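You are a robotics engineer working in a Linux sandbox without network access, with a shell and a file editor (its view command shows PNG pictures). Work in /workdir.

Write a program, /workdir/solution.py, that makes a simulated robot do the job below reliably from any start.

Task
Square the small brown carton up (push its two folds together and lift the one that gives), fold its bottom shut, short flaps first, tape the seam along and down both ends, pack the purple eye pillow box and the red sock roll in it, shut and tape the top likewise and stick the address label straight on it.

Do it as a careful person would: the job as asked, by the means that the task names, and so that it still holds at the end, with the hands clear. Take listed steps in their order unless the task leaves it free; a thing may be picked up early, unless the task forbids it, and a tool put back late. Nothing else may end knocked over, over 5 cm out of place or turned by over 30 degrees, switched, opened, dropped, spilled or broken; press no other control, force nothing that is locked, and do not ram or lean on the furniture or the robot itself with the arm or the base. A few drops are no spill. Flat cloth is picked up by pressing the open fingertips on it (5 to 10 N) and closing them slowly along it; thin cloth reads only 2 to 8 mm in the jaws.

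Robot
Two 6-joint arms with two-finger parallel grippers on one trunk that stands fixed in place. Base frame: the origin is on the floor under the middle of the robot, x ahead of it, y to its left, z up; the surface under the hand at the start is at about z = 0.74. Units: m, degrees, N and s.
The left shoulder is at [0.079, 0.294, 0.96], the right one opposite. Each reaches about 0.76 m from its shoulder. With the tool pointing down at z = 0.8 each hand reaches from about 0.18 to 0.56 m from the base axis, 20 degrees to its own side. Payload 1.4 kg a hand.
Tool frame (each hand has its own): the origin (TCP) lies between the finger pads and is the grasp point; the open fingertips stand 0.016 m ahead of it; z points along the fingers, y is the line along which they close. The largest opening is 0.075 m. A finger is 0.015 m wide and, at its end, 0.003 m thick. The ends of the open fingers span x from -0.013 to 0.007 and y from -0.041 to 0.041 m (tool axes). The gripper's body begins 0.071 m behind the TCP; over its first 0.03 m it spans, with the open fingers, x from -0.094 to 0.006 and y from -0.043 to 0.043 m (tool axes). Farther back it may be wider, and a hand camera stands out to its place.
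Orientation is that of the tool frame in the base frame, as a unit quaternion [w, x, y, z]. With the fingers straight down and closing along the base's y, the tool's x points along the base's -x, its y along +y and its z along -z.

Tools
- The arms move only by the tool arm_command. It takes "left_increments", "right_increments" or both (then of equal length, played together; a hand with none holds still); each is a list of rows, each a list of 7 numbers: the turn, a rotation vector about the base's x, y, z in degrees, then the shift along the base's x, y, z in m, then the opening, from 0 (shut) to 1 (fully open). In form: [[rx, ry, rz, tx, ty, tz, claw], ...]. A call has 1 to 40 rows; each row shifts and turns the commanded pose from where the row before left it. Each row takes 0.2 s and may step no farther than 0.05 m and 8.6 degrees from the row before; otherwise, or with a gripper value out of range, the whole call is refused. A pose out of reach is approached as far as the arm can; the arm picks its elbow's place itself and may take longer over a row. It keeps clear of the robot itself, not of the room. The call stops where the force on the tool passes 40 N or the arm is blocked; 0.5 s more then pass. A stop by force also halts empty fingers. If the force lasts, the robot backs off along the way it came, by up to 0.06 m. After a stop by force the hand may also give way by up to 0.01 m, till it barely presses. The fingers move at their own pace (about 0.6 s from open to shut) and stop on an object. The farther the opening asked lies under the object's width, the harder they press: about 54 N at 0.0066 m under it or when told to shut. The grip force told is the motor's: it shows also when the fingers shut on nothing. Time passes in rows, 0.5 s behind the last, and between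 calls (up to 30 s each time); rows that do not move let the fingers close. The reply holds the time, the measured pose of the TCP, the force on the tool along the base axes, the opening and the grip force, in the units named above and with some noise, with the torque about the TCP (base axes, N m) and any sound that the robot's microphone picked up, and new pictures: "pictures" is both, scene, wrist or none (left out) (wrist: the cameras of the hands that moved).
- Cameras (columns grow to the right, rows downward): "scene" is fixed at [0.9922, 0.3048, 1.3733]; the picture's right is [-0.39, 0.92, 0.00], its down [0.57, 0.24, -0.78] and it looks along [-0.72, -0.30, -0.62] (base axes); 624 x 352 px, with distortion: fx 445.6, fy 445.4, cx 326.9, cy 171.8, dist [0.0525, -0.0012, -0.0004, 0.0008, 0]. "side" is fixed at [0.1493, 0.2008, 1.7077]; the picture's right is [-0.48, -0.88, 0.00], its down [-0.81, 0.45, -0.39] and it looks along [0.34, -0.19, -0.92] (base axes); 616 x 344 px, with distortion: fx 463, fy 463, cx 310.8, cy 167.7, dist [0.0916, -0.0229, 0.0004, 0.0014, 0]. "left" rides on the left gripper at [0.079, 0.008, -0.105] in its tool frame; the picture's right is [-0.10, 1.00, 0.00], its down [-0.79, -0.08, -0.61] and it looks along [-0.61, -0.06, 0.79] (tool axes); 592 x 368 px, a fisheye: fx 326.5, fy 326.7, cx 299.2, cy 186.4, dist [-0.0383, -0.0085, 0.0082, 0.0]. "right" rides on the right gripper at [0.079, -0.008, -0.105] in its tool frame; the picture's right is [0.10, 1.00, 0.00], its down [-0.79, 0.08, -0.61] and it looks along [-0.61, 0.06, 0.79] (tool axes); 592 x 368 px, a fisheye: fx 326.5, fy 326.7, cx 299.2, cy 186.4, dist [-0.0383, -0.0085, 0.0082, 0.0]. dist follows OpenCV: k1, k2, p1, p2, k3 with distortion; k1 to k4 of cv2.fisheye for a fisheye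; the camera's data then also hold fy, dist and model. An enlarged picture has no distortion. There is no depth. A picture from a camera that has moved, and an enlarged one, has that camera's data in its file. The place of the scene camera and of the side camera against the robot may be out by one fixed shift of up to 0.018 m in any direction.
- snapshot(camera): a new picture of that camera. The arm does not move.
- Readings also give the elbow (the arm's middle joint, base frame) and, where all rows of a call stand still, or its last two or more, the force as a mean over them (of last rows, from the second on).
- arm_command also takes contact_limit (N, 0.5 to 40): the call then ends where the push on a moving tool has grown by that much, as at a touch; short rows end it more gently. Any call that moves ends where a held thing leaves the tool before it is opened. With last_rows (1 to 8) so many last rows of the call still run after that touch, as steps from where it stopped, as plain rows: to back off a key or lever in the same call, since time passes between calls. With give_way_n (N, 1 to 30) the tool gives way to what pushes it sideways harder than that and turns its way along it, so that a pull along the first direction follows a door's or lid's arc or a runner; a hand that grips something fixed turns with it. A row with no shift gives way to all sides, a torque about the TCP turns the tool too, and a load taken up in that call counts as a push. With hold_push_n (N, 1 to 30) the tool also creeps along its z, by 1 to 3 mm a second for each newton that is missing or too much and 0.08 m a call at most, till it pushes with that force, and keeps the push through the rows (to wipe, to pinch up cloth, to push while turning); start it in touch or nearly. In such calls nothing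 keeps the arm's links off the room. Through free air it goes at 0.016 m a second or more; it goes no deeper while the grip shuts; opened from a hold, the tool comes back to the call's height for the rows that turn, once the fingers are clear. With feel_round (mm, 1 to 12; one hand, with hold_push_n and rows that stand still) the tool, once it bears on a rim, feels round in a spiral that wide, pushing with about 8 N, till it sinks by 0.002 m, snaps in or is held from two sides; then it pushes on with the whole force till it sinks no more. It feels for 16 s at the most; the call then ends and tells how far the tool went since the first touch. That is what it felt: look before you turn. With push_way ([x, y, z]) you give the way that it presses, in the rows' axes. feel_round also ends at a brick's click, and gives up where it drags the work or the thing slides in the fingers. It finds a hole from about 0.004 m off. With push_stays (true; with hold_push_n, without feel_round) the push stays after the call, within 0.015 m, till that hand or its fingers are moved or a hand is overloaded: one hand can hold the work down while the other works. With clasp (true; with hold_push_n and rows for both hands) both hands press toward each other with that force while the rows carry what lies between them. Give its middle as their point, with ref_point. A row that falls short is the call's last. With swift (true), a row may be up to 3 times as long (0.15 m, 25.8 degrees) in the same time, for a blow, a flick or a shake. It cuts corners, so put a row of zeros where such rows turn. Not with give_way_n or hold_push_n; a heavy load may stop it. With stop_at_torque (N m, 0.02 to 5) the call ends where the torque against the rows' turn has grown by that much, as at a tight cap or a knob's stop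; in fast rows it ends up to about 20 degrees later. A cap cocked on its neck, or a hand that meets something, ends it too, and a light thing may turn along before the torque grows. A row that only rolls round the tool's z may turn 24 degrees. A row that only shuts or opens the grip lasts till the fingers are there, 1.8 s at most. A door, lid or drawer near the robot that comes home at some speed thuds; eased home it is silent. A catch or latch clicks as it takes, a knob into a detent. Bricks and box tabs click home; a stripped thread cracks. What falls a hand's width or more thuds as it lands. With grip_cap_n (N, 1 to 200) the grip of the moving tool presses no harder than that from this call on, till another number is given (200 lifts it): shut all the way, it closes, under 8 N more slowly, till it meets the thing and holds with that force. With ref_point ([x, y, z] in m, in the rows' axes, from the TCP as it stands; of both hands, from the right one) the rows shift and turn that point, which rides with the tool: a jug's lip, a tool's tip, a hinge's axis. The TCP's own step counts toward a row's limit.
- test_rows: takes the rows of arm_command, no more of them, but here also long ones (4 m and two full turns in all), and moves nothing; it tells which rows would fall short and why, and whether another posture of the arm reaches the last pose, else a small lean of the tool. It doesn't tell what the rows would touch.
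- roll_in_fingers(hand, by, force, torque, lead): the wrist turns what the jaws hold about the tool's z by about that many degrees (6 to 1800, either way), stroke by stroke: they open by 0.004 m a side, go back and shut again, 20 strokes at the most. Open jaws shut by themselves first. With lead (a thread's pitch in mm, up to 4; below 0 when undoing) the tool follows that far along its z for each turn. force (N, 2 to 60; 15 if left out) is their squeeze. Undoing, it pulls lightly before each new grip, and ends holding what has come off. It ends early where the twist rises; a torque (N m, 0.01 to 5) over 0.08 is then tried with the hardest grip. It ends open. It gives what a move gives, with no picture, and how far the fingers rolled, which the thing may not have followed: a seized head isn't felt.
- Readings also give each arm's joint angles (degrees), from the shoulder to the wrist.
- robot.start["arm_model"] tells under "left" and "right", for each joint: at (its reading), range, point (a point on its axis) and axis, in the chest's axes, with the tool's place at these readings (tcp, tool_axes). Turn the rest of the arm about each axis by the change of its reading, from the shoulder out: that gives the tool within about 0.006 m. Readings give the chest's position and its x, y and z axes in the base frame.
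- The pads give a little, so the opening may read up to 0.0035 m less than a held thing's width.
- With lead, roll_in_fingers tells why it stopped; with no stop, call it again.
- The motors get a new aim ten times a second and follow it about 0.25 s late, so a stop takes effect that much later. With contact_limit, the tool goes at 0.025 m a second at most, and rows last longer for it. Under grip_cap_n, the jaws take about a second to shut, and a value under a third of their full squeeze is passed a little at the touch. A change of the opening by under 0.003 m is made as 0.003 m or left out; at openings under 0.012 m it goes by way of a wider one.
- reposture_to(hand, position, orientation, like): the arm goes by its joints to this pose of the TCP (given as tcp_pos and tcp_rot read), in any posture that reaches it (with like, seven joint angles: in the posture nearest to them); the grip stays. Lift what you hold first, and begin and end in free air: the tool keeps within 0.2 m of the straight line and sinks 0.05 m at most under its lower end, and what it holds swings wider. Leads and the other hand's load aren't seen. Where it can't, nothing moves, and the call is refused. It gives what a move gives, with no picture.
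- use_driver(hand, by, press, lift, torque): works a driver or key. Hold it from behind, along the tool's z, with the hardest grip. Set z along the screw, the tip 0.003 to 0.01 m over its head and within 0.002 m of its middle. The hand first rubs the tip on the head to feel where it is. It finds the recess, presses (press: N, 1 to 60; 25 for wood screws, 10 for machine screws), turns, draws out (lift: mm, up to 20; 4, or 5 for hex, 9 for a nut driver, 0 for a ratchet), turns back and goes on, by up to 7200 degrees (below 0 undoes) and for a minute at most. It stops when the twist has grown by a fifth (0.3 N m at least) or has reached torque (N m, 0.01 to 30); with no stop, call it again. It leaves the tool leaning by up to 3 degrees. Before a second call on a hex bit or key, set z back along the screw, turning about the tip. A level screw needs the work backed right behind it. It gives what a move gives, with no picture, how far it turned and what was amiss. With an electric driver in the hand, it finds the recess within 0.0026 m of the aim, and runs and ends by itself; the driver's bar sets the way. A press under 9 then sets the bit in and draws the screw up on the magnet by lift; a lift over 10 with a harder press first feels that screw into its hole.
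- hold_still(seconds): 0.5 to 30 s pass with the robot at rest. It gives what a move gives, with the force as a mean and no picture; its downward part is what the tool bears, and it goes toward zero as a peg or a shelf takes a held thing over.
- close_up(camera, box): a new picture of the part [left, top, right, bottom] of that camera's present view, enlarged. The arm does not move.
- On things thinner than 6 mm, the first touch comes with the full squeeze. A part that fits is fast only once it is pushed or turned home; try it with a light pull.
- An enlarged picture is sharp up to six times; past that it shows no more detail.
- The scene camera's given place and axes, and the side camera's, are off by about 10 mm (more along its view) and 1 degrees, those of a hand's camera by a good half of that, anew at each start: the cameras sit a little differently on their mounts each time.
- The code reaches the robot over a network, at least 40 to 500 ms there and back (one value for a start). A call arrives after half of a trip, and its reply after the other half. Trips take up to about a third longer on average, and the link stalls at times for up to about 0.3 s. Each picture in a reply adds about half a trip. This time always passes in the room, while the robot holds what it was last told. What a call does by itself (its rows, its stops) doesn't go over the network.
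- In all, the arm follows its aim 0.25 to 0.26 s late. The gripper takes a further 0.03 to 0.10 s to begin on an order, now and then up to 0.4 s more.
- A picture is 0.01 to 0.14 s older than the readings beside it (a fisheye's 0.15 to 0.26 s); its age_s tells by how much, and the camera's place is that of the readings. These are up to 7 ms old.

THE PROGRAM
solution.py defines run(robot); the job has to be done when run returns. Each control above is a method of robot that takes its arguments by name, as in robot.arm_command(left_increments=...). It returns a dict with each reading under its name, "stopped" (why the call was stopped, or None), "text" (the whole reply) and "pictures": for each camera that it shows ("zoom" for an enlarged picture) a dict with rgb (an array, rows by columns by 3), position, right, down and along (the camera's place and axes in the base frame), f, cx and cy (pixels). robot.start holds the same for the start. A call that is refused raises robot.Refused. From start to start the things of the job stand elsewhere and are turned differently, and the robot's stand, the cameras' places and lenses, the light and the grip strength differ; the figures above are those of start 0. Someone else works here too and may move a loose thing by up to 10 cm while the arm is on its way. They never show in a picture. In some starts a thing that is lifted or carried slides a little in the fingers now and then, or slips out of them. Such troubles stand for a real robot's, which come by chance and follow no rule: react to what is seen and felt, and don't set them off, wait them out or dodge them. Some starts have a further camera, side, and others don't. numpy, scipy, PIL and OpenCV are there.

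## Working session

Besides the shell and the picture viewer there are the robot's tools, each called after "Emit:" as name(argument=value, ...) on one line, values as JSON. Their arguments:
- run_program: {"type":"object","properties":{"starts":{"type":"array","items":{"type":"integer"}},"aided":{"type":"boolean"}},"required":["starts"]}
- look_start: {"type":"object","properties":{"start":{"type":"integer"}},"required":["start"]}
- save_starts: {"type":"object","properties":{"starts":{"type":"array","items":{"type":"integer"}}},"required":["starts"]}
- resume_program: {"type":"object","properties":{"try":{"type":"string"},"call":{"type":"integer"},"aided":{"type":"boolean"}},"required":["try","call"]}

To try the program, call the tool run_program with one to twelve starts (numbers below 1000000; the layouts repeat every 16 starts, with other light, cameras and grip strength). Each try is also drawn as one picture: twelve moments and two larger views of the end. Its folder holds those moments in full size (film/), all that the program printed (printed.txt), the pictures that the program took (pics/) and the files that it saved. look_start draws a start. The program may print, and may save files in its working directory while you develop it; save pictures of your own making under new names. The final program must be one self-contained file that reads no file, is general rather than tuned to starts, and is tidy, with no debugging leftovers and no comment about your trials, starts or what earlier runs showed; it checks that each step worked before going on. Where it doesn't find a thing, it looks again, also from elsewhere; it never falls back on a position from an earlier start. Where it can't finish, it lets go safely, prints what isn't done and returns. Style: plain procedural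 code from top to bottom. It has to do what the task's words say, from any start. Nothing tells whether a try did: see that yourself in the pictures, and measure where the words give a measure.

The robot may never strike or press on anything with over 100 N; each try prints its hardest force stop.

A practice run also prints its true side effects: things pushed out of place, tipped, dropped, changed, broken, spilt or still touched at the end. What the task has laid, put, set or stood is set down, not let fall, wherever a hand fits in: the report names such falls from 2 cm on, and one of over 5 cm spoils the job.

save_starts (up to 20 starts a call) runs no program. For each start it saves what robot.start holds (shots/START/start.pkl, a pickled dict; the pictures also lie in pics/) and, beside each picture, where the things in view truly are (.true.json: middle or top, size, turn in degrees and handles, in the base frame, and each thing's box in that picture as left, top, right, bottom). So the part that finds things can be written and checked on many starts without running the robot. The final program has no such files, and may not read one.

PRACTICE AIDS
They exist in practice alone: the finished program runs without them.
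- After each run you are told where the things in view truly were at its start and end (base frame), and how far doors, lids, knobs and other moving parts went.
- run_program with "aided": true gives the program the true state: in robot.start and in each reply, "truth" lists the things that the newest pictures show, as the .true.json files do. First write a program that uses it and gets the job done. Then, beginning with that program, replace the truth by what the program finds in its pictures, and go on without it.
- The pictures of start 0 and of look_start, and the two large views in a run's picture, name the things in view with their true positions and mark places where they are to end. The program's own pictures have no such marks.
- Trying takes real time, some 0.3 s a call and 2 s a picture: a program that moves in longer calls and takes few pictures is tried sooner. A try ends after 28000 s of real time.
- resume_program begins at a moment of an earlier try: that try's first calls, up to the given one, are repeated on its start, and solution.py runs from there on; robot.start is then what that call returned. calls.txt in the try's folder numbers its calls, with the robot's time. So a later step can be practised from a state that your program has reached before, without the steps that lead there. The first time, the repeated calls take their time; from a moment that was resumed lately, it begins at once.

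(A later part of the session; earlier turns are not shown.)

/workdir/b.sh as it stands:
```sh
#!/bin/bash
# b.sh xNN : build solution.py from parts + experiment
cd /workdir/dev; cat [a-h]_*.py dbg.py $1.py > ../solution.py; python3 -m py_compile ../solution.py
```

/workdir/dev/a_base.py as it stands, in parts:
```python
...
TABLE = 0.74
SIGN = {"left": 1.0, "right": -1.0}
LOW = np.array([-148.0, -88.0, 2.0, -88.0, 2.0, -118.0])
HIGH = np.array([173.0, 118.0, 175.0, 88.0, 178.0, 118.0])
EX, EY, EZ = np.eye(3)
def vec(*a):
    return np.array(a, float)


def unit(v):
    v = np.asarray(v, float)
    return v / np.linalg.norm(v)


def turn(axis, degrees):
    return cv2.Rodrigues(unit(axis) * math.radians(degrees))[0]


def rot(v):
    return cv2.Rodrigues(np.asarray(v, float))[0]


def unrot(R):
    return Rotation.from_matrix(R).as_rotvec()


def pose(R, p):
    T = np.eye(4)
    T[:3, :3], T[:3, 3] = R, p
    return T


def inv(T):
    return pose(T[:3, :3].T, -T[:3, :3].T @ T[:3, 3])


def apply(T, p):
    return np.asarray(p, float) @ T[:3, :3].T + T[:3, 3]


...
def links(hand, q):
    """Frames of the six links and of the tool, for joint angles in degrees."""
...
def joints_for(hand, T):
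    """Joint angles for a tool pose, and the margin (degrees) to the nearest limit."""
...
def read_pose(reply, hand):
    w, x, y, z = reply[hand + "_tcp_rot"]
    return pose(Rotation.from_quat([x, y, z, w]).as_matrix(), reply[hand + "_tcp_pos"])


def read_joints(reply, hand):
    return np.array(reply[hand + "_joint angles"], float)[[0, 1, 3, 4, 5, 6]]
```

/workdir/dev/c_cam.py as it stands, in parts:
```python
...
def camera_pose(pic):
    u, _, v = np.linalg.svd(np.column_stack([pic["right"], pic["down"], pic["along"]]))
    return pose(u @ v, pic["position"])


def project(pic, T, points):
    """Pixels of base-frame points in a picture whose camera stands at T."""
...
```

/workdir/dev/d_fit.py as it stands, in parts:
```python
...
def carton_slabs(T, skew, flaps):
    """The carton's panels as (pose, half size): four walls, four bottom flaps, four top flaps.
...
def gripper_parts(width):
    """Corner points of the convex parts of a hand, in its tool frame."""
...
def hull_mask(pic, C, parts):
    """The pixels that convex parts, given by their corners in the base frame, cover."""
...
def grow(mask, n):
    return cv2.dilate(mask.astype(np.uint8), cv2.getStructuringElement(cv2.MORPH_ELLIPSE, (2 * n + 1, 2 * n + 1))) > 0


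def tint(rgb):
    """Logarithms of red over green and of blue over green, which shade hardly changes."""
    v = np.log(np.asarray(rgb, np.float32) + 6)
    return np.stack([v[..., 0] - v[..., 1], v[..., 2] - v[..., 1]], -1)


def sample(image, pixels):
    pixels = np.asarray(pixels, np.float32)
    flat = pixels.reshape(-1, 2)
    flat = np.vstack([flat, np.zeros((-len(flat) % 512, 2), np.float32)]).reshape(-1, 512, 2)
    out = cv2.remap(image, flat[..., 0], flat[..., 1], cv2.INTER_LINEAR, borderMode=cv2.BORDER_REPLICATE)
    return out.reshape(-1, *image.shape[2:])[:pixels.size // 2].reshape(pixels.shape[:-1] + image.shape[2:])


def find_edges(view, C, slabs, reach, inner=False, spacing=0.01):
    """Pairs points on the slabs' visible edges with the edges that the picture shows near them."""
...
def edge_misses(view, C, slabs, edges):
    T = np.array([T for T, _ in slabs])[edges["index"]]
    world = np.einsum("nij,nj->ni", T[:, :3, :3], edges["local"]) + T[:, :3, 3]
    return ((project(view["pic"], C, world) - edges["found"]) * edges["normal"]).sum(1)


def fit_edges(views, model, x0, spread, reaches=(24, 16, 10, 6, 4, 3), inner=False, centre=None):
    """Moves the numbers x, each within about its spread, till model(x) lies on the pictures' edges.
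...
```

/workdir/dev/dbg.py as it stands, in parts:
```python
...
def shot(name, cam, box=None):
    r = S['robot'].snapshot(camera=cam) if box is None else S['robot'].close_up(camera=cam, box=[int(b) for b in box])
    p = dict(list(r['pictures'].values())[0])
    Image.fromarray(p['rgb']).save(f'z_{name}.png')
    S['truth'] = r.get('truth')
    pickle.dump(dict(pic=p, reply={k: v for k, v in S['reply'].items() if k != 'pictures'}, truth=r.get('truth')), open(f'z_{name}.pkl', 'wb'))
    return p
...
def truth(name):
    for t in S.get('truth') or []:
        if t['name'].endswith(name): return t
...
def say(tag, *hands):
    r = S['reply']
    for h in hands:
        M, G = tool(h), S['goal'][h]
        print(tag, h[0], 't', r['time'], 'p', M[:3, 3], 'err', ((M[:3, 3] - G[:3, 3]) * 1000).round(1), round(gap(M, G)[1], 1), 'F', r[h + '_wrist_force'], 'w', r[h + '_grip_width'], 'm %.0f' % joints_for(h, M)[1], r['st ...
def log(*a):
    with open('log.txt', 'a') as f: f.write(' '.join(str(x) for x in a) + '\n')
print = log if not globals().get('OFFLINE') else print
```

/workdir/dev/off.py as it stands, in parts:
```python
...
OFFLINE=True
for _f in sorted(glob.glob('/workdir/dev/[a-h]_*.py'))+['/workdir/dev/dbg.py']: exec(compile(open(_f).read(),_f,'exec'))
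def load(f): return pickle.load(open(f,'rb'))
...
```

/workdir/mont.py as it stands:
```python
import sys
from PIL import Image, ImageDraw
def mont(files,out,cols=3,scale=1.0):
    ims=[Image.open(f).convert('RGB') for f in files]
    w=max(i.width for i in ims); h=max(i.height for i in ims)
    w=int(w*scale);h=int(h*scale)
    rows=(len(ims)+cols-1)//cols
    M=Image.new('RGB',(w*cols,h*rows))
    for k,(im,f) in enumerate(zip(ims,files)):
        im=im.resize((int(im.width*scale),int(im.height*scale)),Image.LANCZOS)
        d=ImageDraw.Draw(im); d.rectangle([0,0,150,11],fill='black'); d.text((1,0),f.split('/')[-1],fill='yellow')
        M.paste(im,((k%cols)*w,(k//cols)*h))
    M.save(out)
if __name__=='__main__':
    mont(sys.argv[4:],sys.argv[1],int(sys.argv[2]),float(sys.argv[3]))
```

```bash
cd /workdir/dev; cat > b_move.py <<'EOF'


# ---------------------------------------------------------------- motion
# Poses are true ones in the base frame; S["errors"] turns them into what each arm reads.

S = {}
OTHER = {"left": "right", "right": "left"}
TIP = vec(0, 0, 0.013)


class Trouble(Exception):
    pass


def begin(robot):
    S.clear()
    S.update(robot=robot, reply=robot.start, claw={h: 1.0 for h in SIGN}, load={h: None for h in SIGN},
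             errors={h: np.zeros(18) for h in SIGN}, things={}, brown={})
    S["goal"] = {h: tool(h) for h in SIGN}


def stand(hand, errors):
    shoulder = pose(np.eye(3), (0.06, 0.3 * SIGN[hand], 0.96))
    return shoulder @ pose(rot(np.radians(errors[6:9])), errors[9:12] / 1000) @ inv(shoulder)


def true_links(hand, q, errors=None):
    errors = S["errors"][hand] if errors is None else errors
    return stand(hand, errors) @ np.array(links(hand, q + errors[:6]))


def joints(hand, T):
    """The joint readings at which the tool truly is at T, and their margin to the limits."""
    errors = S["errors"][hand]
    q = joints_for(hand, inv(stand(hand, errors)) @ T)
    return q[0] - errors[:6], min(q[1] + 8, np.min(q[0] - errors[:6] - LOW), np.min(HIGH - q[0] + errors[:6]))


def tool(hand):
    return true_links(hand, joints_for(hand, read_pose(S["reply"], hand))[0])[-1]


def at_tip(R, p, point=TIP):
    return pose(R, np.asarray(p, float) - R @ point)


def shifted(T, d):
    return pose(T[:3, :3], T[:3, 3] + np.asarray(d, float))


def backed(T, d):
    return shifted(T, -d * T[:3, 2])


def between(A, B, t):
    R = rot(unrot(B[:3, :3] @ A[:3, :3].T) * t) @ A[:3, :3]
    return pose(R, A[:3, 3] + t * (B[:3, 3] - A[:3, 3]))


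def gap(A, B):
    return np.linalg.norm(B[:3, 3] - A[:3, 3]), math.degrees(np.linalg.norm(unrot(B[:3, :3] @ A[:3, :3].T)))


def command_pose(hand, T):
    return links(hand, np.clip(joints(hand, T)[0], LOW + 1, HIGH - 1))[-1]


def move(paths, claw=None, step=0.02, wait=0, **options):
    """Leads the hands through their lists of poses together; returns why it stopped, or None."""
    paths = {h: (list(p) if isinstance(p, list) else [p]) for h, p in paths.items()}
    for h, c in (claw or {}).items():
        S["claw"][h] = c
        paths.setdefault(h, [S["goal"][h]])
    track = {h: [S["goal"][h]] for h in paths}
    for k in range(max(len(p) for p in paths.values())):
        legs = {h: (track[h][-1], p[min(k, len(p) - 1)]) for h, p in paths.items()}
        gaps = [gap(*leg) for leg in legs.values()]
        n = max(1, math.ceil(max(max(d / step, a / min(7.5, 300 * step)) for d, a in gaps) - 1e-6))
        for h, leg in legs.items():
            track[h] += [between(*leg, (i + 1) / n) for i in range(n)]
    rows = {}
    for h, poses in track.items():
        told = [command_pose(h, T) for T in poses + poses[-1:] * wait]
        rows[h] = [np.r_[np.degrees(unrot(B[:3, :3] @ A[:3, :3].T)), B[:3, 3] - A[:3, 3], S["claw"][h]].round(7).tolist()
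                   for A, B in zip(told, told[1:])]
    for k in range(0, len(rows[h]), 40):
        S["reply"] = S["robot"].arm_command(**{h + "_increments": r[k:k + 40] for h, r in rows.items()}, **options)
        if S["reply"]["stopped"]:
            S["goal"].update({h: tool(h) for h in paths})
            return S["reply"]["stopped"]
    S["goal"].update({h: poses[-1] for h, poses in track.items()})
    return None


def settle(targets, tries=3, tolerance=0.002):
    """In free air, takes out what the soft joints leave between the aim and the tool."""
    for _ in range(tries):
        off = {h: T for h, T in targets.items() if max(gap(tool(h), T)[0] / tolerance, gap(tool(h), T)[1] / 1.5) > 1}
        if not off:
            break
        S["goal"].update({h: tool(h) for h in off})
        move(off)


def hand_balls(width):
    """Balls (x, y, z, radius) that cover a hand, in its tool frame."""
    balls = [(-0.044, 0, -0.12, 0.036), (-0.044, 0, -0.165, 0.042), (0.088, 0, -0.12, 0.018),
             (0.055, 0, -0.124, 0.012), (0.025, 0, -0.127, 0.012), (0, 0, -0.128, 0.012)]
    for s in (-1, 1):
        y = s * width / 2
        balls += [(-0.001, y + s * 0.002, 0.009, 0.006), (-0.005, y + s * 0.003, -0.006, 0.01),
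                  (-0.011, y + s * 0.005, -0.025, 0.015), (-0.008, y + s * 0.01, -0.05, 0.016),
                  (-0.036, y + s * 0.01, -0.05, 0.016)]
        balls += [(x, s * max(width / 2 + 0.01, 0.027), -0.08, 0.02) for x in (-0.01, -0.044, -0.078)]
    return np.array(balls)


def arm_balls(hand, q):
    frames = true_links(hand, q)
    balls = hand_balls(0.075 * S["claw"][hand])
    if S["load"][hand] is not None:
        balls = np.vstack([balls, S["load"][hand]])
    parts = [(frames[6], balls),
             (frames[3], np.array([(0, 0, 0, 0.042), (0.03, 0, 0.04, 0.035), (0.074, 0, 0.045, 0.038)])),
             (frames[2], np.array([(0, 0, 0, 0.05)] + [(x, 0, 0.06, 0.04) for x in (0.02, 0.08, 0.14, 0.2)])),
             (frames[1], np.array([(0, 0, z, 0.045) for z in (0.07, 0.135, 0.2)]))]
    return np.vstack([np.column_stack([apply(T, b[:, :3]), b[:, 3]]) for T, b in parts])


def room(balls, slabs):
    """The least distance between balls and slabs."""
    T, half = np.array([s[0] for s in slabs]), np.array([s[1] for s in slabs])
    d = np.abs(np.einsum("sbi,sij->sbj", balls[None, :, :3] - T[:, None, :3, 3], T[:, :3, :3])) - half[:, None]
    return (np.linalg.norm(np.maximum(d, 0), axis=2) + np.minimum(d.max(2), 0) - balls[:, 3]).min()


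def clearance(hand, q, skip=(), other=None):
    """How far an arm keeps from the table, the things on it, the robot's plate and the other arm."""
    balls = arm_balls(hand, q)
    slabs = [(pose(np.eye(3), (0.02, 0, 0.88)), vec(0.11, 0.39, 0.03))]
    slabs += [s for name, thing in S["things"].items() if name not in skip for s in thing]
    least = room(balls[:-3], slabs)
    if "table" not in skip:
        least = min(least, (balls[:, 2] - balls[:, 3]).min() - TABLE)
    if "arm" not in skip:
        other = arm_balls(OTHER[hand], joints(OTHER[hand], S["goal"][OTHER[hand]])[0]) if other is None else other
        apart = np.linalg.norm(balls[:, None, :3] - other[None, :, :3], axis=2) - balls[:, None, 3] - other[None, :, 3]
        least = min(least, apart.min() - 0.01)
    return least


def route(hand, T, skip=(), spare=0.025):
    """Poses that lead the hand by its joints to T, clear of everything; None where there is no way."""
    a, b = joints(hand, S["goal"][hand])[0], joints(hand, T)[0]
    a, b = np.clip(a, LOW + 1.5, HIGH - 1.5), np.clip(b, LOW + 1.5, HIGH - 1.5)
    other = arm_balls(OTHER[hand], joints(OTHER[hand], S["goal"][OTHER[hand]])[0])
    weight = vec(1, 1, 0.9, 0.5, 0.4, 0.25)
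    ends = [(q, clearance(hand, q, skip, other) - 0.002) for q in (a, b)]

    def free(q):
        need = min([spare] + [c + 0.0012 * np.linalg.norm((q - e) * weight) for e, c in ends])
        return clearance(hand, q, skip, other) >= need

    def line(p, q):
        n = max(1, math.ceil(np.linalg.norm((q - p) * weight) / 2.5))
        return [p + (q - p) * (k + 1) / n for k in range(n)]

    def open_line(p, q):
        points = line(p, q)
        return all(free(x) for k in (4, 2, 1, 3, 0) for x in points[k::5])

    way = [a, b]
    if not open_line(a, b):
        chance = np.random.default_rng(0)
        trees = [[(a, None)], [(b, None)]]
        for k in range(1500):
            side = k % 2
            centre = (a, b, (a + b) / 2 - (0, 25, 10, 0, 0, 0))[chance.integers(3)]
            q = np.clip(centre + chance.normal(size=6) * chance.uniform(3, 30) / weight ** 0.7, LOW + 5, HIGH - 5)
            q[2] = max(q[2], 35)
            near = [min(t, key=lambda node: np.linalg.norm((node[0] - q) * weight)) for t in trees]
            if not free(q) or not open_line(near[side][0], q):
                continue
            trees[side].append((q, near[side]))
            if open_line(q, near[1 - side][0]):
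                way = [q]
                while near[0]:
                    way, near[0] = [near[0][0]] + way, near[0][1]
                while near[1]:
                    way, near[1] = way + [near[1][0]], near[1][1]
                break
        else:
            return None
        for _ in range(25):
            i, j = sorted(chance.uniform(0, len(way) - 1, 2))
            p, q = (way[int(t)] + (way[int(t) + 1] - way[int(t)]) * (t % 1) for t in (i, j))
            if int(i) != int(j) and open_line(p, q):
                way = way[:int(i) + 1] + [p, q] + way[int(j) + 1:]
    points = [x for p, q in zip(way, way[1:]) for x in line(p, q)]
    poses, last = [], S["goal"][hand]
    for P, following in zip(*(lambda c: (c, c[1:]))([true_links(hand, q)[-1] for q in points])):
        d, angle = gap(last, following)
        if d > 0.04 or angle > 7.4:
            poses.append(P)
            last = P
    return poses + [T]


def travel(hand, T, claw=None, skip=(), step=0.04, exact=False):
    if claw is not None:
        S["claw"][hand], claw = max(claw, S["claw"][hand]), {hand: claw}
    poses = route(hand, T, skip) or route(hand, T, skip, 0.008)
    if poses is None:
        raise Trouble(f"the {hand} arm finds no clear way")
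    stopped = move({hand: poses}, claw, step)
    if stopped:
        raise Trouble(f"the {hand} arm met something on its way")
    settle({hand: T}, *((3, 0.002) if exact else (1, 0.012)))
EOF
cat > e_cal.py <<'EOF'


# ---------------------------------------------------------------- pictures, and what the arms truly do

USUAL = np.r_[0, 0.8, 0, 0, 0, 0, 0, -1, np.zeros(10)]
SPREAD = np.r_[1.5, 1.5, 1.5, 3.5, 2, 2, 0.5, 0.4, 0.5, 10, 6, 6, 0.5, 0.5, 0.5, 5, 5, 15]
FINGERTIPS = np.array([(0.0054, -0.0397, 0.0142), (0.0054, 0.0397, 0.0142)])


def mount(hand, errors):
    """The hand camera's pose in the tool frame."""
    s = SIGN[hand]
    u, _, v = np.linalg.svd([[-0.0975 * s, -0.7868, -0.6094], [0.9952, -0.0773 * s, -0.0593 * s], [0, -0.6122, 0.7907]])
    return pose(u @ v, (0.079, 0.0078 * s, -0.105)) @ pose(rot(np.radians(errors[12:15])), errors[15:] / 1000)


def box_corners(slab):
    return apply(slab[0], np.array([(x, y, z) for x in (-1, 1) for y in (-1, 1) for z in (-1, 1)]) * slab[1])


def make_view(hand, pic, widths, other):
    """A hand camera's picture with its true pose, how much each pixel looks like card, and what the arms hide."""
    rgb = pic["rgb"]
    q = joints_for(hand, camera_pose(pic) @ inv(mount(hand, np.zeros(18))))[0]
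    T = true_links(hand, q)[-1]
    C = T @ mount(hand, S["errors"][hand])
    smooth = cv2.GaussianBlur(rgb, (0, 0), 1)
    view = dict(hand=hand, pic=pic, q=q, T=T, C=C, tint=tint(smooth), tone=np.log(rgb.astype(np.float32) + 25))
    parts = [apply(T, p) for p in gripper_parts(widths[hand])[:5]]
    parts += [apply(other[6], p) for p in gripper_parts(widths[OTHER[hand]])]
    parts += [box_corners((other[3] @ pose(np.eye(3), (0.04, 0, 0.02)), vec(0.075, 0.04, 0.06))),
              box_corners((other[2] @ pose(np.eye(3), (0.12, 0, 0.05)), vec(0.16, 0.04, 0.045)))]
    view["arms"] = hull_mask(pic, C, parts)
    view["hidden"] = grow(view["arms"], 20).astype(np.float32)
    if hand in S["brown"]:
        rate_card(view)
    return view


def rate_card(view):
    off = (view["tint"] - S["brown"][view["hand"]]) / (0.085, 0.13)
    view["like"] = np.exp(-0.5 * (off ** 2).sum(2)).astype(np.float32)
    grey = (view["like"] < 0.1) & (off[..., 0] > -5.5) & (off[..., 0] < 0) & (view["pic"]["rgb"].max(2) < 125)
    slack = 8 if S["errors"][view["hand"]][15:].any() else 22
    view["hidden"] = grow(grow(view["arms"], slack) & grey | (cv2.erode(view["arms"], np.ones((2 * slack, 2 * slack))) > 0), 3).astype(np.float32)


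def look(hand):
    pic = S["robot"].snapshot(camera=hand)["pictures"][hand]
    other = true_links(OTHER[hand], read_joints(S["reply"], OTHER[hand]))
    return make_view(hand, pic, {h: S["reply"][h + "_grip_width"] for h in SIGN}, other)


def level_map(view, image, z, cell=0.004):
    """The picture laid on a level plane, on a grid that starts at (0.1, -0.8); and where it shows anything."""
    x, y = np.meshgrid(np.arange(0.1, 0.9, cell), np.arange(-0.8, 0.8, cell), indexing="ij")
    points = np.stack([x, y, np.full_like(x, z)], -1)
    at = project(view["pic"], view["C"], points)
    shown = (at > 1).all(2) & (at < np.array(image.shape[1::-1]) - 2).all(2) & (sample(view["hidden"], at) < 0.5)
    return sample(image.astype(np.float32), at), shown


def best_rectangle(score, size, yaws, rim=0.03, cell=0.004):
    """Middle and turn of the rectangle that has the most score within and the least round it."""
    n = int((math.hypot(*size) / 2 + rim) / cell) + 1
    x, y = np.meshgrid(*[np.arange(-n, n + 1) * cell] * 2, indexing="ij")
    best = (-np.inf,)
    for yaw in yaws:
        c, s = math.cos(math.radians(yaw)), math.sin(math.radians(yaw))
        out = np.maximum(np.abs(c * x + s * y) - size[0] / 2, np.abs(c * y - s * x) - size[1] / 2)
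        kernel = ((out < 0) * 2.0 - (out < rim)) / (out < 0).sum()
        total = cv2.filter2D(score.astype(np.float32), -1, kernel.astype(np.float32), borderType=cv2.BORDER_CONSTANT)
        i, j = np.unravel_index(total.argmax(), total.shape)
        best = max(best, (total[i, j], 0.1 + i * cell, -0.8 + j * cell, yaw))
    return best


def flat_pose(x, y, yaw):
    """The frame of the flat carton whose outline has its middle at x, y."""
    R = turn(EZ, yaw) @ np.column_stack([EY, EZ, EX])
    return pose(R, vec(x, y, TABLE + BOARD + WIDTH / 2) + R[:, 0] * WIDTH / 2)


def green_of(view):
    t = view["tint"]
    return (t[..., 0] < S["brown"].get(view["hand"], (0.3,))[0] - 0.55) & (t[..., 1] < 0.05) & (view["pic"]["rgb"][..., 1] > 35)


def find_flat_carton(views):
    """Learns the card's colour from what lies on the green mat, and finds the flat carton roughly."""
    total, count = 0, 0
    for view in views:
        green, shown = level_map(view, green_of(view), TABLE)
        green = cv2.morphologyEx(((green > 0.5) & shown).astype(np.uint8), cv2.MORPH_OPEN, np.ones((2, 2)))
        green[:25], green[160:], green[:, :110], green[:, 300:] = 0, 0, 0, 0
        if green.sum() < 300:
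            continue
        within = cv2.fillConvexPoly(np.zeros_like(green), cv2.convexHull(cv2.findNonZero(green)), 1) > 0
        colour = level_map(view, view["tint"], TABLE)[0][within & shown & ~grow(green, 3)]
        S["brown"][view["hand"]] = np.median(colour[colour[:, 0] - colour[:, 1] > np.median(colour[:, 0] - colour[:, 1]) - 0.05], 0)
        rate_card(view)
        like, shown = level_map(view, view["like"] * (view["like"] > 0.4), TABLE + 0.01)
        total = total + np.where(grow(within, 16), like - 0.3, -0.1) * shown
        count = count + shown
    if len(S["brown"]) < 2:
        return None
    found = best_rectangle(total / np.maximum(count, 1), (HEIGHT + 2 * FLAP, LENGTH + WIDTH), range(-45, 46, 3))
    return found[1:] if found[0] > 0.25 else None


def see_fingertips(hand, views):
    """The open fingertips' pixels, from the mean of pictures with changing backgrounds."""
    mean = np.mean([v["pic"]["rgb"][..., :2].mean(2) for v in views], 0).astype(np.float32)
    tips = []
    for u, v in project(views[0]["pic"], mount(hand, np.zeros(18)), FINGERTIPS).astype(int):
        window = mean[v - 55:v + 65, u - 55:u + 55]
        limit = (np.percentile(window[-25:], 15) + np.median(window[:55])) / 2
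        dark = (cv2.resize(window, None, fx=4, fy=4, interpolation=cv2.INTER_CUBIC) < limit).astype(np.uint8)
        _, labels, boxes, _ = cv2.connectedComponentsWithStats(cv2.morphologyEx(dark, cv2.MORPH_OPEN, np.ones((5, 5))))
        k = np.bincount(labels[-1][labels[-1] > 0]).argmax()
        top = boxes[k, 1]
        tips.append((u - 55.5 + (np.flatnonzero(labels[top + 6] == k).mean() + 0.5) / 4, v - 55.5 + top / 4))
    return np.array(tips)


def camera_on(view, slabs, reaches):
    """Where the camera must be for the slabs to lie on the picture, and how firmly that is known."""
    def camera(x):
        return view["C"] @ pose(rot(x[:3]), x[3:])
    x, share = fit_edges([view], lambda x: (slabs, [camera(x)]), np.zeros(6), [0.06] * 3 + [0.015] * 3, reaches)
    C = camera(x)
    edges = find_edges(view, C, slabs, 3)
    if share < 0.5:
        return None
    edges = {k: v[(edges["weight"] > 0) & (np.abs(edges["offset"]) < 1.5)] for k, v in edges.items()}
    r = edge_misses(view, C, slabs, edges)
    J = np.column_stack([(edge_misses(view, C @ pose(rot(d[:3]), d[3:]), slabs, edges) - r) / 1e-5 for d in np.eye(6) * 1e-5])
    doubt = np.linalg.inv(J.T @ J / 8 + np.eye(6)) + np.diag([0.002] * 3 + [0.0007] * 3) ** 2
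    return C, np.linalg.cholesky(np.linalg.inv(doubt)).T


def solve_errors(views, tips, place, doubt=(0.03, 0.03, 5)):
    """Fits both arms' errors and the flat carton's place to the cameras' poses against the carton."""
    views = [v for v in views if v.get("against")]

    def misses(x):
        errors = {"left": USUAL + x[:18] * SPREAD, "right": USUAL + x[18:36] * SPREAD}
        carton = flat_pose(*(place + x[36:] * doubt))
        out = [x]
        for v in views:
            e = errors[v["hand"]]
            E = inv(carton @ v["against"][0]) @ true_links(v["hand"], v["q"], e)[-1] @ mount(v["hand"], e)
            r = v["against"][1] @ np.r_[unrot(E[:3, :3]), E[:3, 3]]
            out.append(r / (1 + r @ r / 30) ** 0.25)
        for h, (pic, pixels) in tips.items():
            out.append((project(pic, mount(h, errors[h]), FINGERTIPS) - pixels).ravel() / 0.7)
        return np.concatenate(out)
    x = least_squares(misses, np.zeros(39), ftol=1e-4).x
    S["errors"] = {"left": USUAL + x[:18] * SPREAD, "right": USUAL + x[18:36] * SPREAD}
    S["goal"] = {h: tool(h) for h in SIGN}
    return place + x[36:] * doubt


def viewpoints(hand, target, count, chance):
    """Tool poses in widely differing postures whose camera has the target in the upper middle of its picture."""
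    found = []
    while len(found) < 60:
        q = chance.uniform((-15, -25, 35, 0, 35, -105), (70, 65, 150, 82, 145, 105))
        T = links(hand, q)[-1]
        d = apply(inv(T @ mount(hand, np.zeros(18))), target)
        far = np.linalg.norm(d)
        if (0.29 < far < 0.42 and abs(d[0]) < 0.2 * far and -0.33 * far < d[1] < -0.12 * far and d[2] > 0
                and T[2, 3] > 0.88 and SIGN[hand] * T[1, 3] > -0.12 and clearance(hand, q) > 0.04):
            found.append(q)
    chosen = [joints(hand, S["goal"][hand])[0]]
    for _ in range(count):
        chosen.append(max(found, key=lambda q: min(np.linalg.norm((q - c) * (1, 1, 1, 1, 1, 0.4)) for c in chosen)))
    order = [chosen.pop(0)]
    while chosen:
        order.append(chosen.pop(int(np.argmin([np.abs((q - order[-1]) * (1, 1, 1, 1, 1, 0.6)).max() for q in chosen]))))
    return order[1:]


def rest_pose(hand):
    return links(hand, vec(-25, -25, 125, 55, 90, 0))[-1]


def calibrate(given=None):
    """Looks at the flat carton from many postures to learn each arm's errors; returns the carton's place."""
    S["things"]["leaflet"] = [(pose(turn(EY, 18), (0.66, 0.02, 0.87)), vec(0.04, 0.35, 0.15))]
    S["things"]["clutter"] = [(pose(np.eye(3), (0.5, 0, TABLE)), vec(0.3, 0.8, 0.08))]
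    views = []
    for hand, q in (("left", (25, -20, 110, 70, 95, 25)), ("right", (25, -20, 110, 70, 95, 25))):
        travel(hand, links(hand, vec(*q))[-1], 1.0)
    views = [look(hand) for hand in SIGN]
    place = find_flat_carton(views)
    if place is None:
        raise Trouble("the flat carton is not to be seen")
    place, doubt = np.array(place), (0.03, 0.03, 5)
    if given is not None:
        place, doubt = np.array(given), (0.0003, 0.0003, 0.3)
    chance, tips = np.random.default_rng(1), {}

    def measure(view, reaches):
        carton = flat_pose(*place)
        view["C"] = true_links(view["hand"], view["q"])[-1] @ mount(view["hand"], S["errors"][view["hand"]])
        seen = camera_on(view, carton_slabs(carton, 2, [0] * 8), reaches)
        view["against"] = seen and (inv(carton) @ seen[0], seen[1])

    for view in views:
        measure(view, (48, 36, 24, 16, 10, 6, 4, 3))
    for hand in SIGN:
        travel(OTHER[hand], rest_pose(OTHER[hand]))
        for k, q in enumerate(viewpoints(hand, vec(*place[:2], TABLE), 7, chance)):
            if k in (0, 2, 4):
                place = solve_errors(views, tips, place, doubt)
            travel(hand, true_links(hand, q)[-1])
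            views.append(look(hand))
            measure(views[-1], (40, 28, 16, 10, 6, 4, 3))
        own = [v for v in views if v["hand"] == hand]
        tips[hand] = own[0]["pic"], see_fingertips(hand, own)
    place = solve_errors(views, tips, place, doubt)
    for view in views:
        measure(view, (10, 6, 4, 3))
    place = solve_errors(views, tips, place, doubt)
    S["views"] = views
    if min(sum(bool(v["against"]) for v in views if v["hand"] == h) for h in SIGN) < 5:
        raise Trouble("the hands' cameras do not show the carton well enough")
    return place
EOF
python3 - <<'EOF'
s=open('/workdir/dev/dbg.py').read()
s+='''
def true_place():
    S['truth'] = S['robot'].start['truth']
    b = truth('back wall'); c = truth('back top flap')['centre']; a = truth('left wall')['centre']
    d = np.array(a) - b['centre']; yaw = math.degrees(math.atan2(d[1], d[0])) - 90
    m = np.array(b['centre']) + unit(d * (1, 1, 0)) * 0.075
    return vec(m[0], m[1], yaw)
def save_state(name='state'):
    pickle.dump({k: v for k, v in S.items() if k not in ('robot', 'views', 'cams')} | {'reply': {k: v for k, v in S['reply'].items() if k != 'pictures'}}, open(name + '.pkl', 'wb'))
    print('STATE', name, 'time', S['reply']['time'])
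def load_state(robot, path):
    S.clear(); S.update(pickle.load(open('/workdir/runs/' + path + '.pkl', 'rb'))); S['robot'] = robot
    if 'left_tcp_pos' in robot.start: S['reply'] = robot.start
def draw_fit(v, slabs, C=None, inner=True, name=None):
    C = v['C'] if C is None else C
    im = v['pic']['rgb'].copy(); hid = v['hidden'] > 0; im[hid] = im[hid] // 4 * 3 + np.uint8([0, 0, 50])
    e = find_edges(v, C, slabs, 3, inner)
    if e:
        for f, n, o, w in zip(e['found'], e['normal'], e['offset'], e['weight']):
            u = f - n * o; cv2.circle(im, (int(round(u[0])), int(round(u[1]))), 1, (0, 255, 0) if w > 0 and abs(o) < 1.8 else (255, 0, 0), -1)
    if name: Image.fromarray(im).save(f'z_{name}.png')
    return im
'''
s=s.replace("'m %.0f' % joints_for(h, M)[1], r['stopped'] or '')","'m %.0f' % joints(h, M)[1], (r['stopped'] or '')[:90])")
open('/workdir/dev/dbg.py','w').write(s)
EOF
cat > x05.py <<'EOF'
def run(robot):
    begin(robot); t=time.process_time()
    tp=true_place()
    place=calibrate(tp)
    print(tp,place,time.process_time()-t); print(S['errors']['left'].round(1)); print(S['errors']['right'].round(1))
    for k,v in enumerate(S['views']): draw_fit(v,carton_slabs(flat_pose(*place),2,[0]*8),inner=False,name=k)
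    S['place']=place
    move({'left':S['goal']['left']})
    save_state()
EOF
cd ..; ./b.sh x05; cat > v.sh <<'EOF'
#!/bin/bash
# v.sh [cols] [scale] [glob] [dir]: montage of z_*.png of the newest run, print its log
cd /workdir; d=${4:-$(ls -dt runs/* | head -1)}; echo $d $(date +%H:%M); cat $d/log.txt | cut -c1-230 | tail -${N:-70}; tail -1 $d/calls.txt
python3 mont.py /tmp/a.png ${1:-3} ${2:-1} $(ls -tr $d/z_${3:-*}.png | sort -V)
EOF
```

```text
(no output)
```

Emit:
run_program(starts=[0], aided=true)

```text
start 0: the program ran to its end; ended at 81 s after 39 calls; force stops 0; side effects: none; picture: runs/007_start0/film.png
truly, at the start (base frame, m): small brown carton middle [0.44, 0.015, 0.742], turned -90.0 degrees; purple eye pillow box middle [0.338, 0.28, 0.758], turned -84.0 degrees; small brown carton inside top [0.395, 0.015, 0.818], turned -90.0 degrees; red sock roll middle [0.37, -0.32, 0.76], turned -86.0 degrees; address label middle [0.52, 0.305, 0.815], turned -90.0 degrees; small brown carton back bottom flap middle [0.351, -0.135, 0.751], turned to 0.0 degrees (shut 90.0, open 0.0); small brown carton back wall middle [0.44, -0.135, 0.751], turned to 178.0 degrees (shut 90.0, open 0.0); small brown carton front bottom flap middle [0.351, 0.015, 0.742], turned to 0.0 degrees (shut 90.0, open 0.0); small brown carton left bottom flap middle [0.355, 0.05, 0.748], turned to 0.0 degrees (shut 90.0, open 0.0); small brown carton left wall middle [0.44, 0.05, 0.748], turned to 2.0 degrees (shut 90.0, open 0.0); label feeder middle [0.546, 0.305, 0.777], turned -90.0 degrees; small brown carton back top flap middle [0.529, -0.135, 0.751], turned to 0.0 degrees (shut 90.0, open 0.0); small brown carton right top flap middle [0.525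, -0.17, 0.744], turned to -0.0 degrees (shut 90.0, open 0.0); small brown carton left top flap middle [0.525, 0.05, 0.748], turned to 0.0 degrees (shut 90.0, open 0.0); small brown carton front top flap middle [0.529, 0.015, 0.742], turned to 0.0 degrees (shut 90.0, open 0.0); red tape gun middle [0.459, -0.448, 0.769], turned 5.0 degrees
truly, at the end (base frame, m): small brown carton middle [0.44, 0.015, 0.742], turned -90.0 degrees; purple eye pillow box middle [0.338, 0.28, 0.758], turned -84.0 degrees; small brown carton inside top [0.395, 0.015, 0.818], turned -90.0 degrees; red sock roll middle [0.37, -0.32, 0.76], turned -86.0 degrees; address label middle [0.52, 0.305, 0.815], turned -90.0 degrees; small brown carton back bottom flap middle [0.351, -0.135, 0.751], turned to 0.0 degrees (shut 90.0, open 0.0); small brown carton back wall middle [0.44, -0.135, 0.751], turned to 178.0 degrees (shut 90.0, open 0.0); small brown carton right top flap middle [0.525, -0.17, 0.744], turned to -0.0 degrees (shut 90.0, open 0.0); small brown carton front bottom flap middle [0.351, 0.015, 0.742], turned to 0.0 degrees (shut 90.0, open 0.0); small brown carton back top flap middle [0.529, -0.135, 0.751], turned to 0.0 degrees (shut 90.0, open 0.0); small brown carton left bottom flap middle [0.355, 0.05, 0.748], turned to 0.0 degrees (shut 90.0, open 0.0); red tape gun middle [0.459, -0.448, 0.769], turned 5.0 degrees; small brown carton left wall middle [0.44, 0.05, 0.748], turned to 2.0 degrees (shut 90.0, open 0.0); label feeder middle [0.546, 0.305, 0.777], turned -90.0 degrees; small brown carton front top flap middle [0.529, 0.015, 0.742], turned to 0.0 degrees (shut 90.0, open 0.0); small brown carton left top flap middle [0.525, 0.05, 0.748], turned to 0.0 degrees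 (shut 90.0, open 0.0)
truly, parts that move: small brown carton back bottom flap turns from 90 (shut) to 0 (open) degrees: 0 at the start, 0 to 0 on the way, 0 at the end; small brown carton back wall turns from 90 (shut) to 0 (open) degrees: 178 at the start, 178 to 178 on the way, 178 at the end; small brown carton front bottom flap turns from 90 (shut) to 0 (open) degrees: 0 at the start, 0 to 0 on the way, 0 at the end; small brown carton left bottom flap turns from 90 (shut) to 0 (open) degrees: 0 at the start, 0 to 0 on the way, 0 at the end; small brown carton left wall turns from 90 (shut) to 0 (open) degrees: 2 at the start, 2 to 2 on the way, 2 at the end; small brown carton back top flap turns from 90 (shut) to 0 (open) degrees: 0 at the start, 0 to 0 on the way, 0 at the end; small brown carton right top flap turns from 90 (shut) to 0 (open) degrees: -0 at the start, -0 to -0 on the way, -0 at the end; small brown carton left top flap turns from 90 (shut) to 0 (open) degrees: 0 at the start, 0 to 0 on the way, 0 at the end
```

```bash
cd /workdir; ./v.sh 4 0.7
```

```text
runs/007_start0 20:34
[ 0.44 -0.06  0.  ] [ 0.44   -0.06    0.0475] 10.364643598999999
[ 0.5  0.6  0.8 -1.9  0.4 -0.   0.3 -1.3 -0.1 -4.7  0.9 -2.5 -0.3 -0.1 -0.2  0.7  6.5  0.9]
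[ -0.5   0.1   0.5   1.9  -1.4   1.6  -0.3  -0.8  -0.1   8.1  -0.5  -6.4  -0.4   0.2   0.5   4.7  -4.8 -10.6]
STATE state time 80.7
39 80.7 s arm_command
```

View /tmp/a.png

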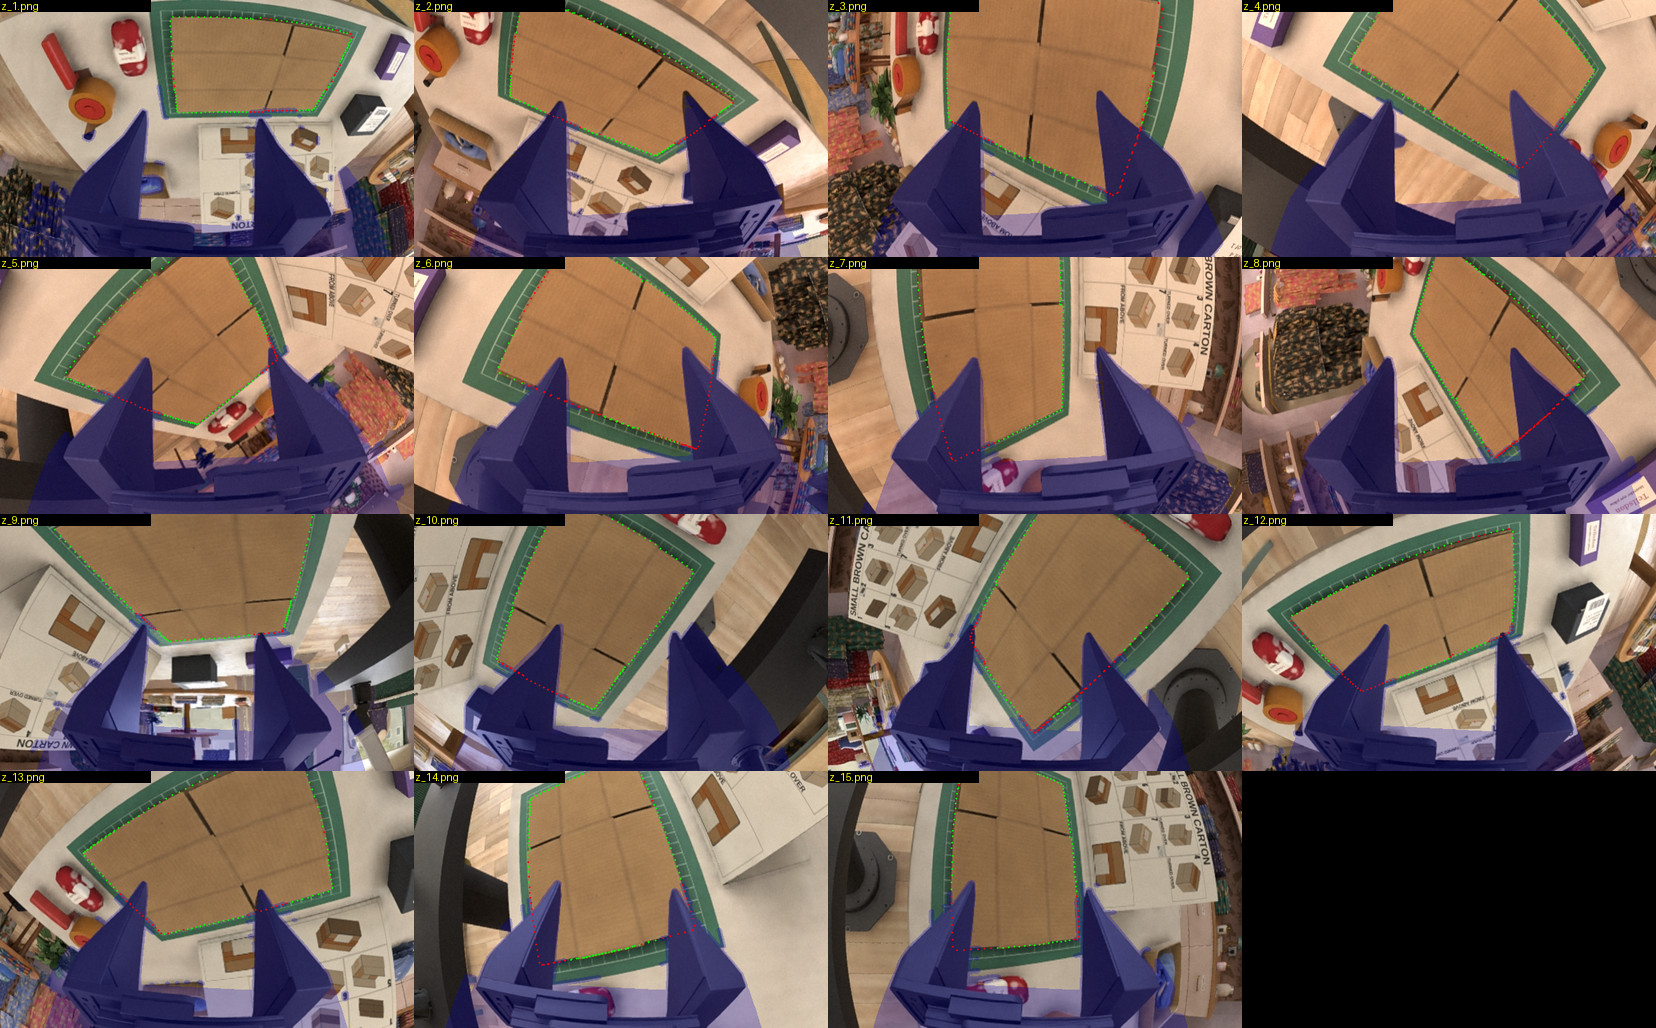

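```bash
cd /workdir; ls; ls dev runs; cat b.sh v.sh
```

```text
__pycache__
b.sh
dev
mont.py
pics
runs
shots
solution.py
start0
v.sh
dev:
a_base.py
b_move.py
c_cam.py
d_fit.py
dbg.py
e_cal.py
kin.py
off.py
t1.py
t2.py
t3.py
t4.py
t5.py
t6.py
t7.py
t8.py
t9.py
t_grid.py
t_kin.py
x01.py
x02.py
x03.py
x04.py
x05.py

runs:
002_start4
003_start0
004_start0
005_start0
006_start0
006_start16
006_start6
007_start0
#!/bin/bash
# b.sh xNN : build solution.py from parts + experiment
cd /workdir/dev; cat [a-h]_*.py dbg.py $1.py > ../solution.py; python3 -m py_compile ../solution.py
#!/bin/bash
# v.sh [cols] [scale] [glob] [dir]: montage of z_*.png of the newest run, print its log
cd /workdir; d=${4:-$(ls -dt runs/* | head -1)}; echo $d $(date +%H:%M); cat $d/log.txt | cut -c1-230 | tail -${N:-70}; tail -1 $d/calls.txt
python3 mont.py /tmp/a.png ${1:-3} ${2:-1} $(ls -tr $d/z_${3:-*}.png | sort -V)
```

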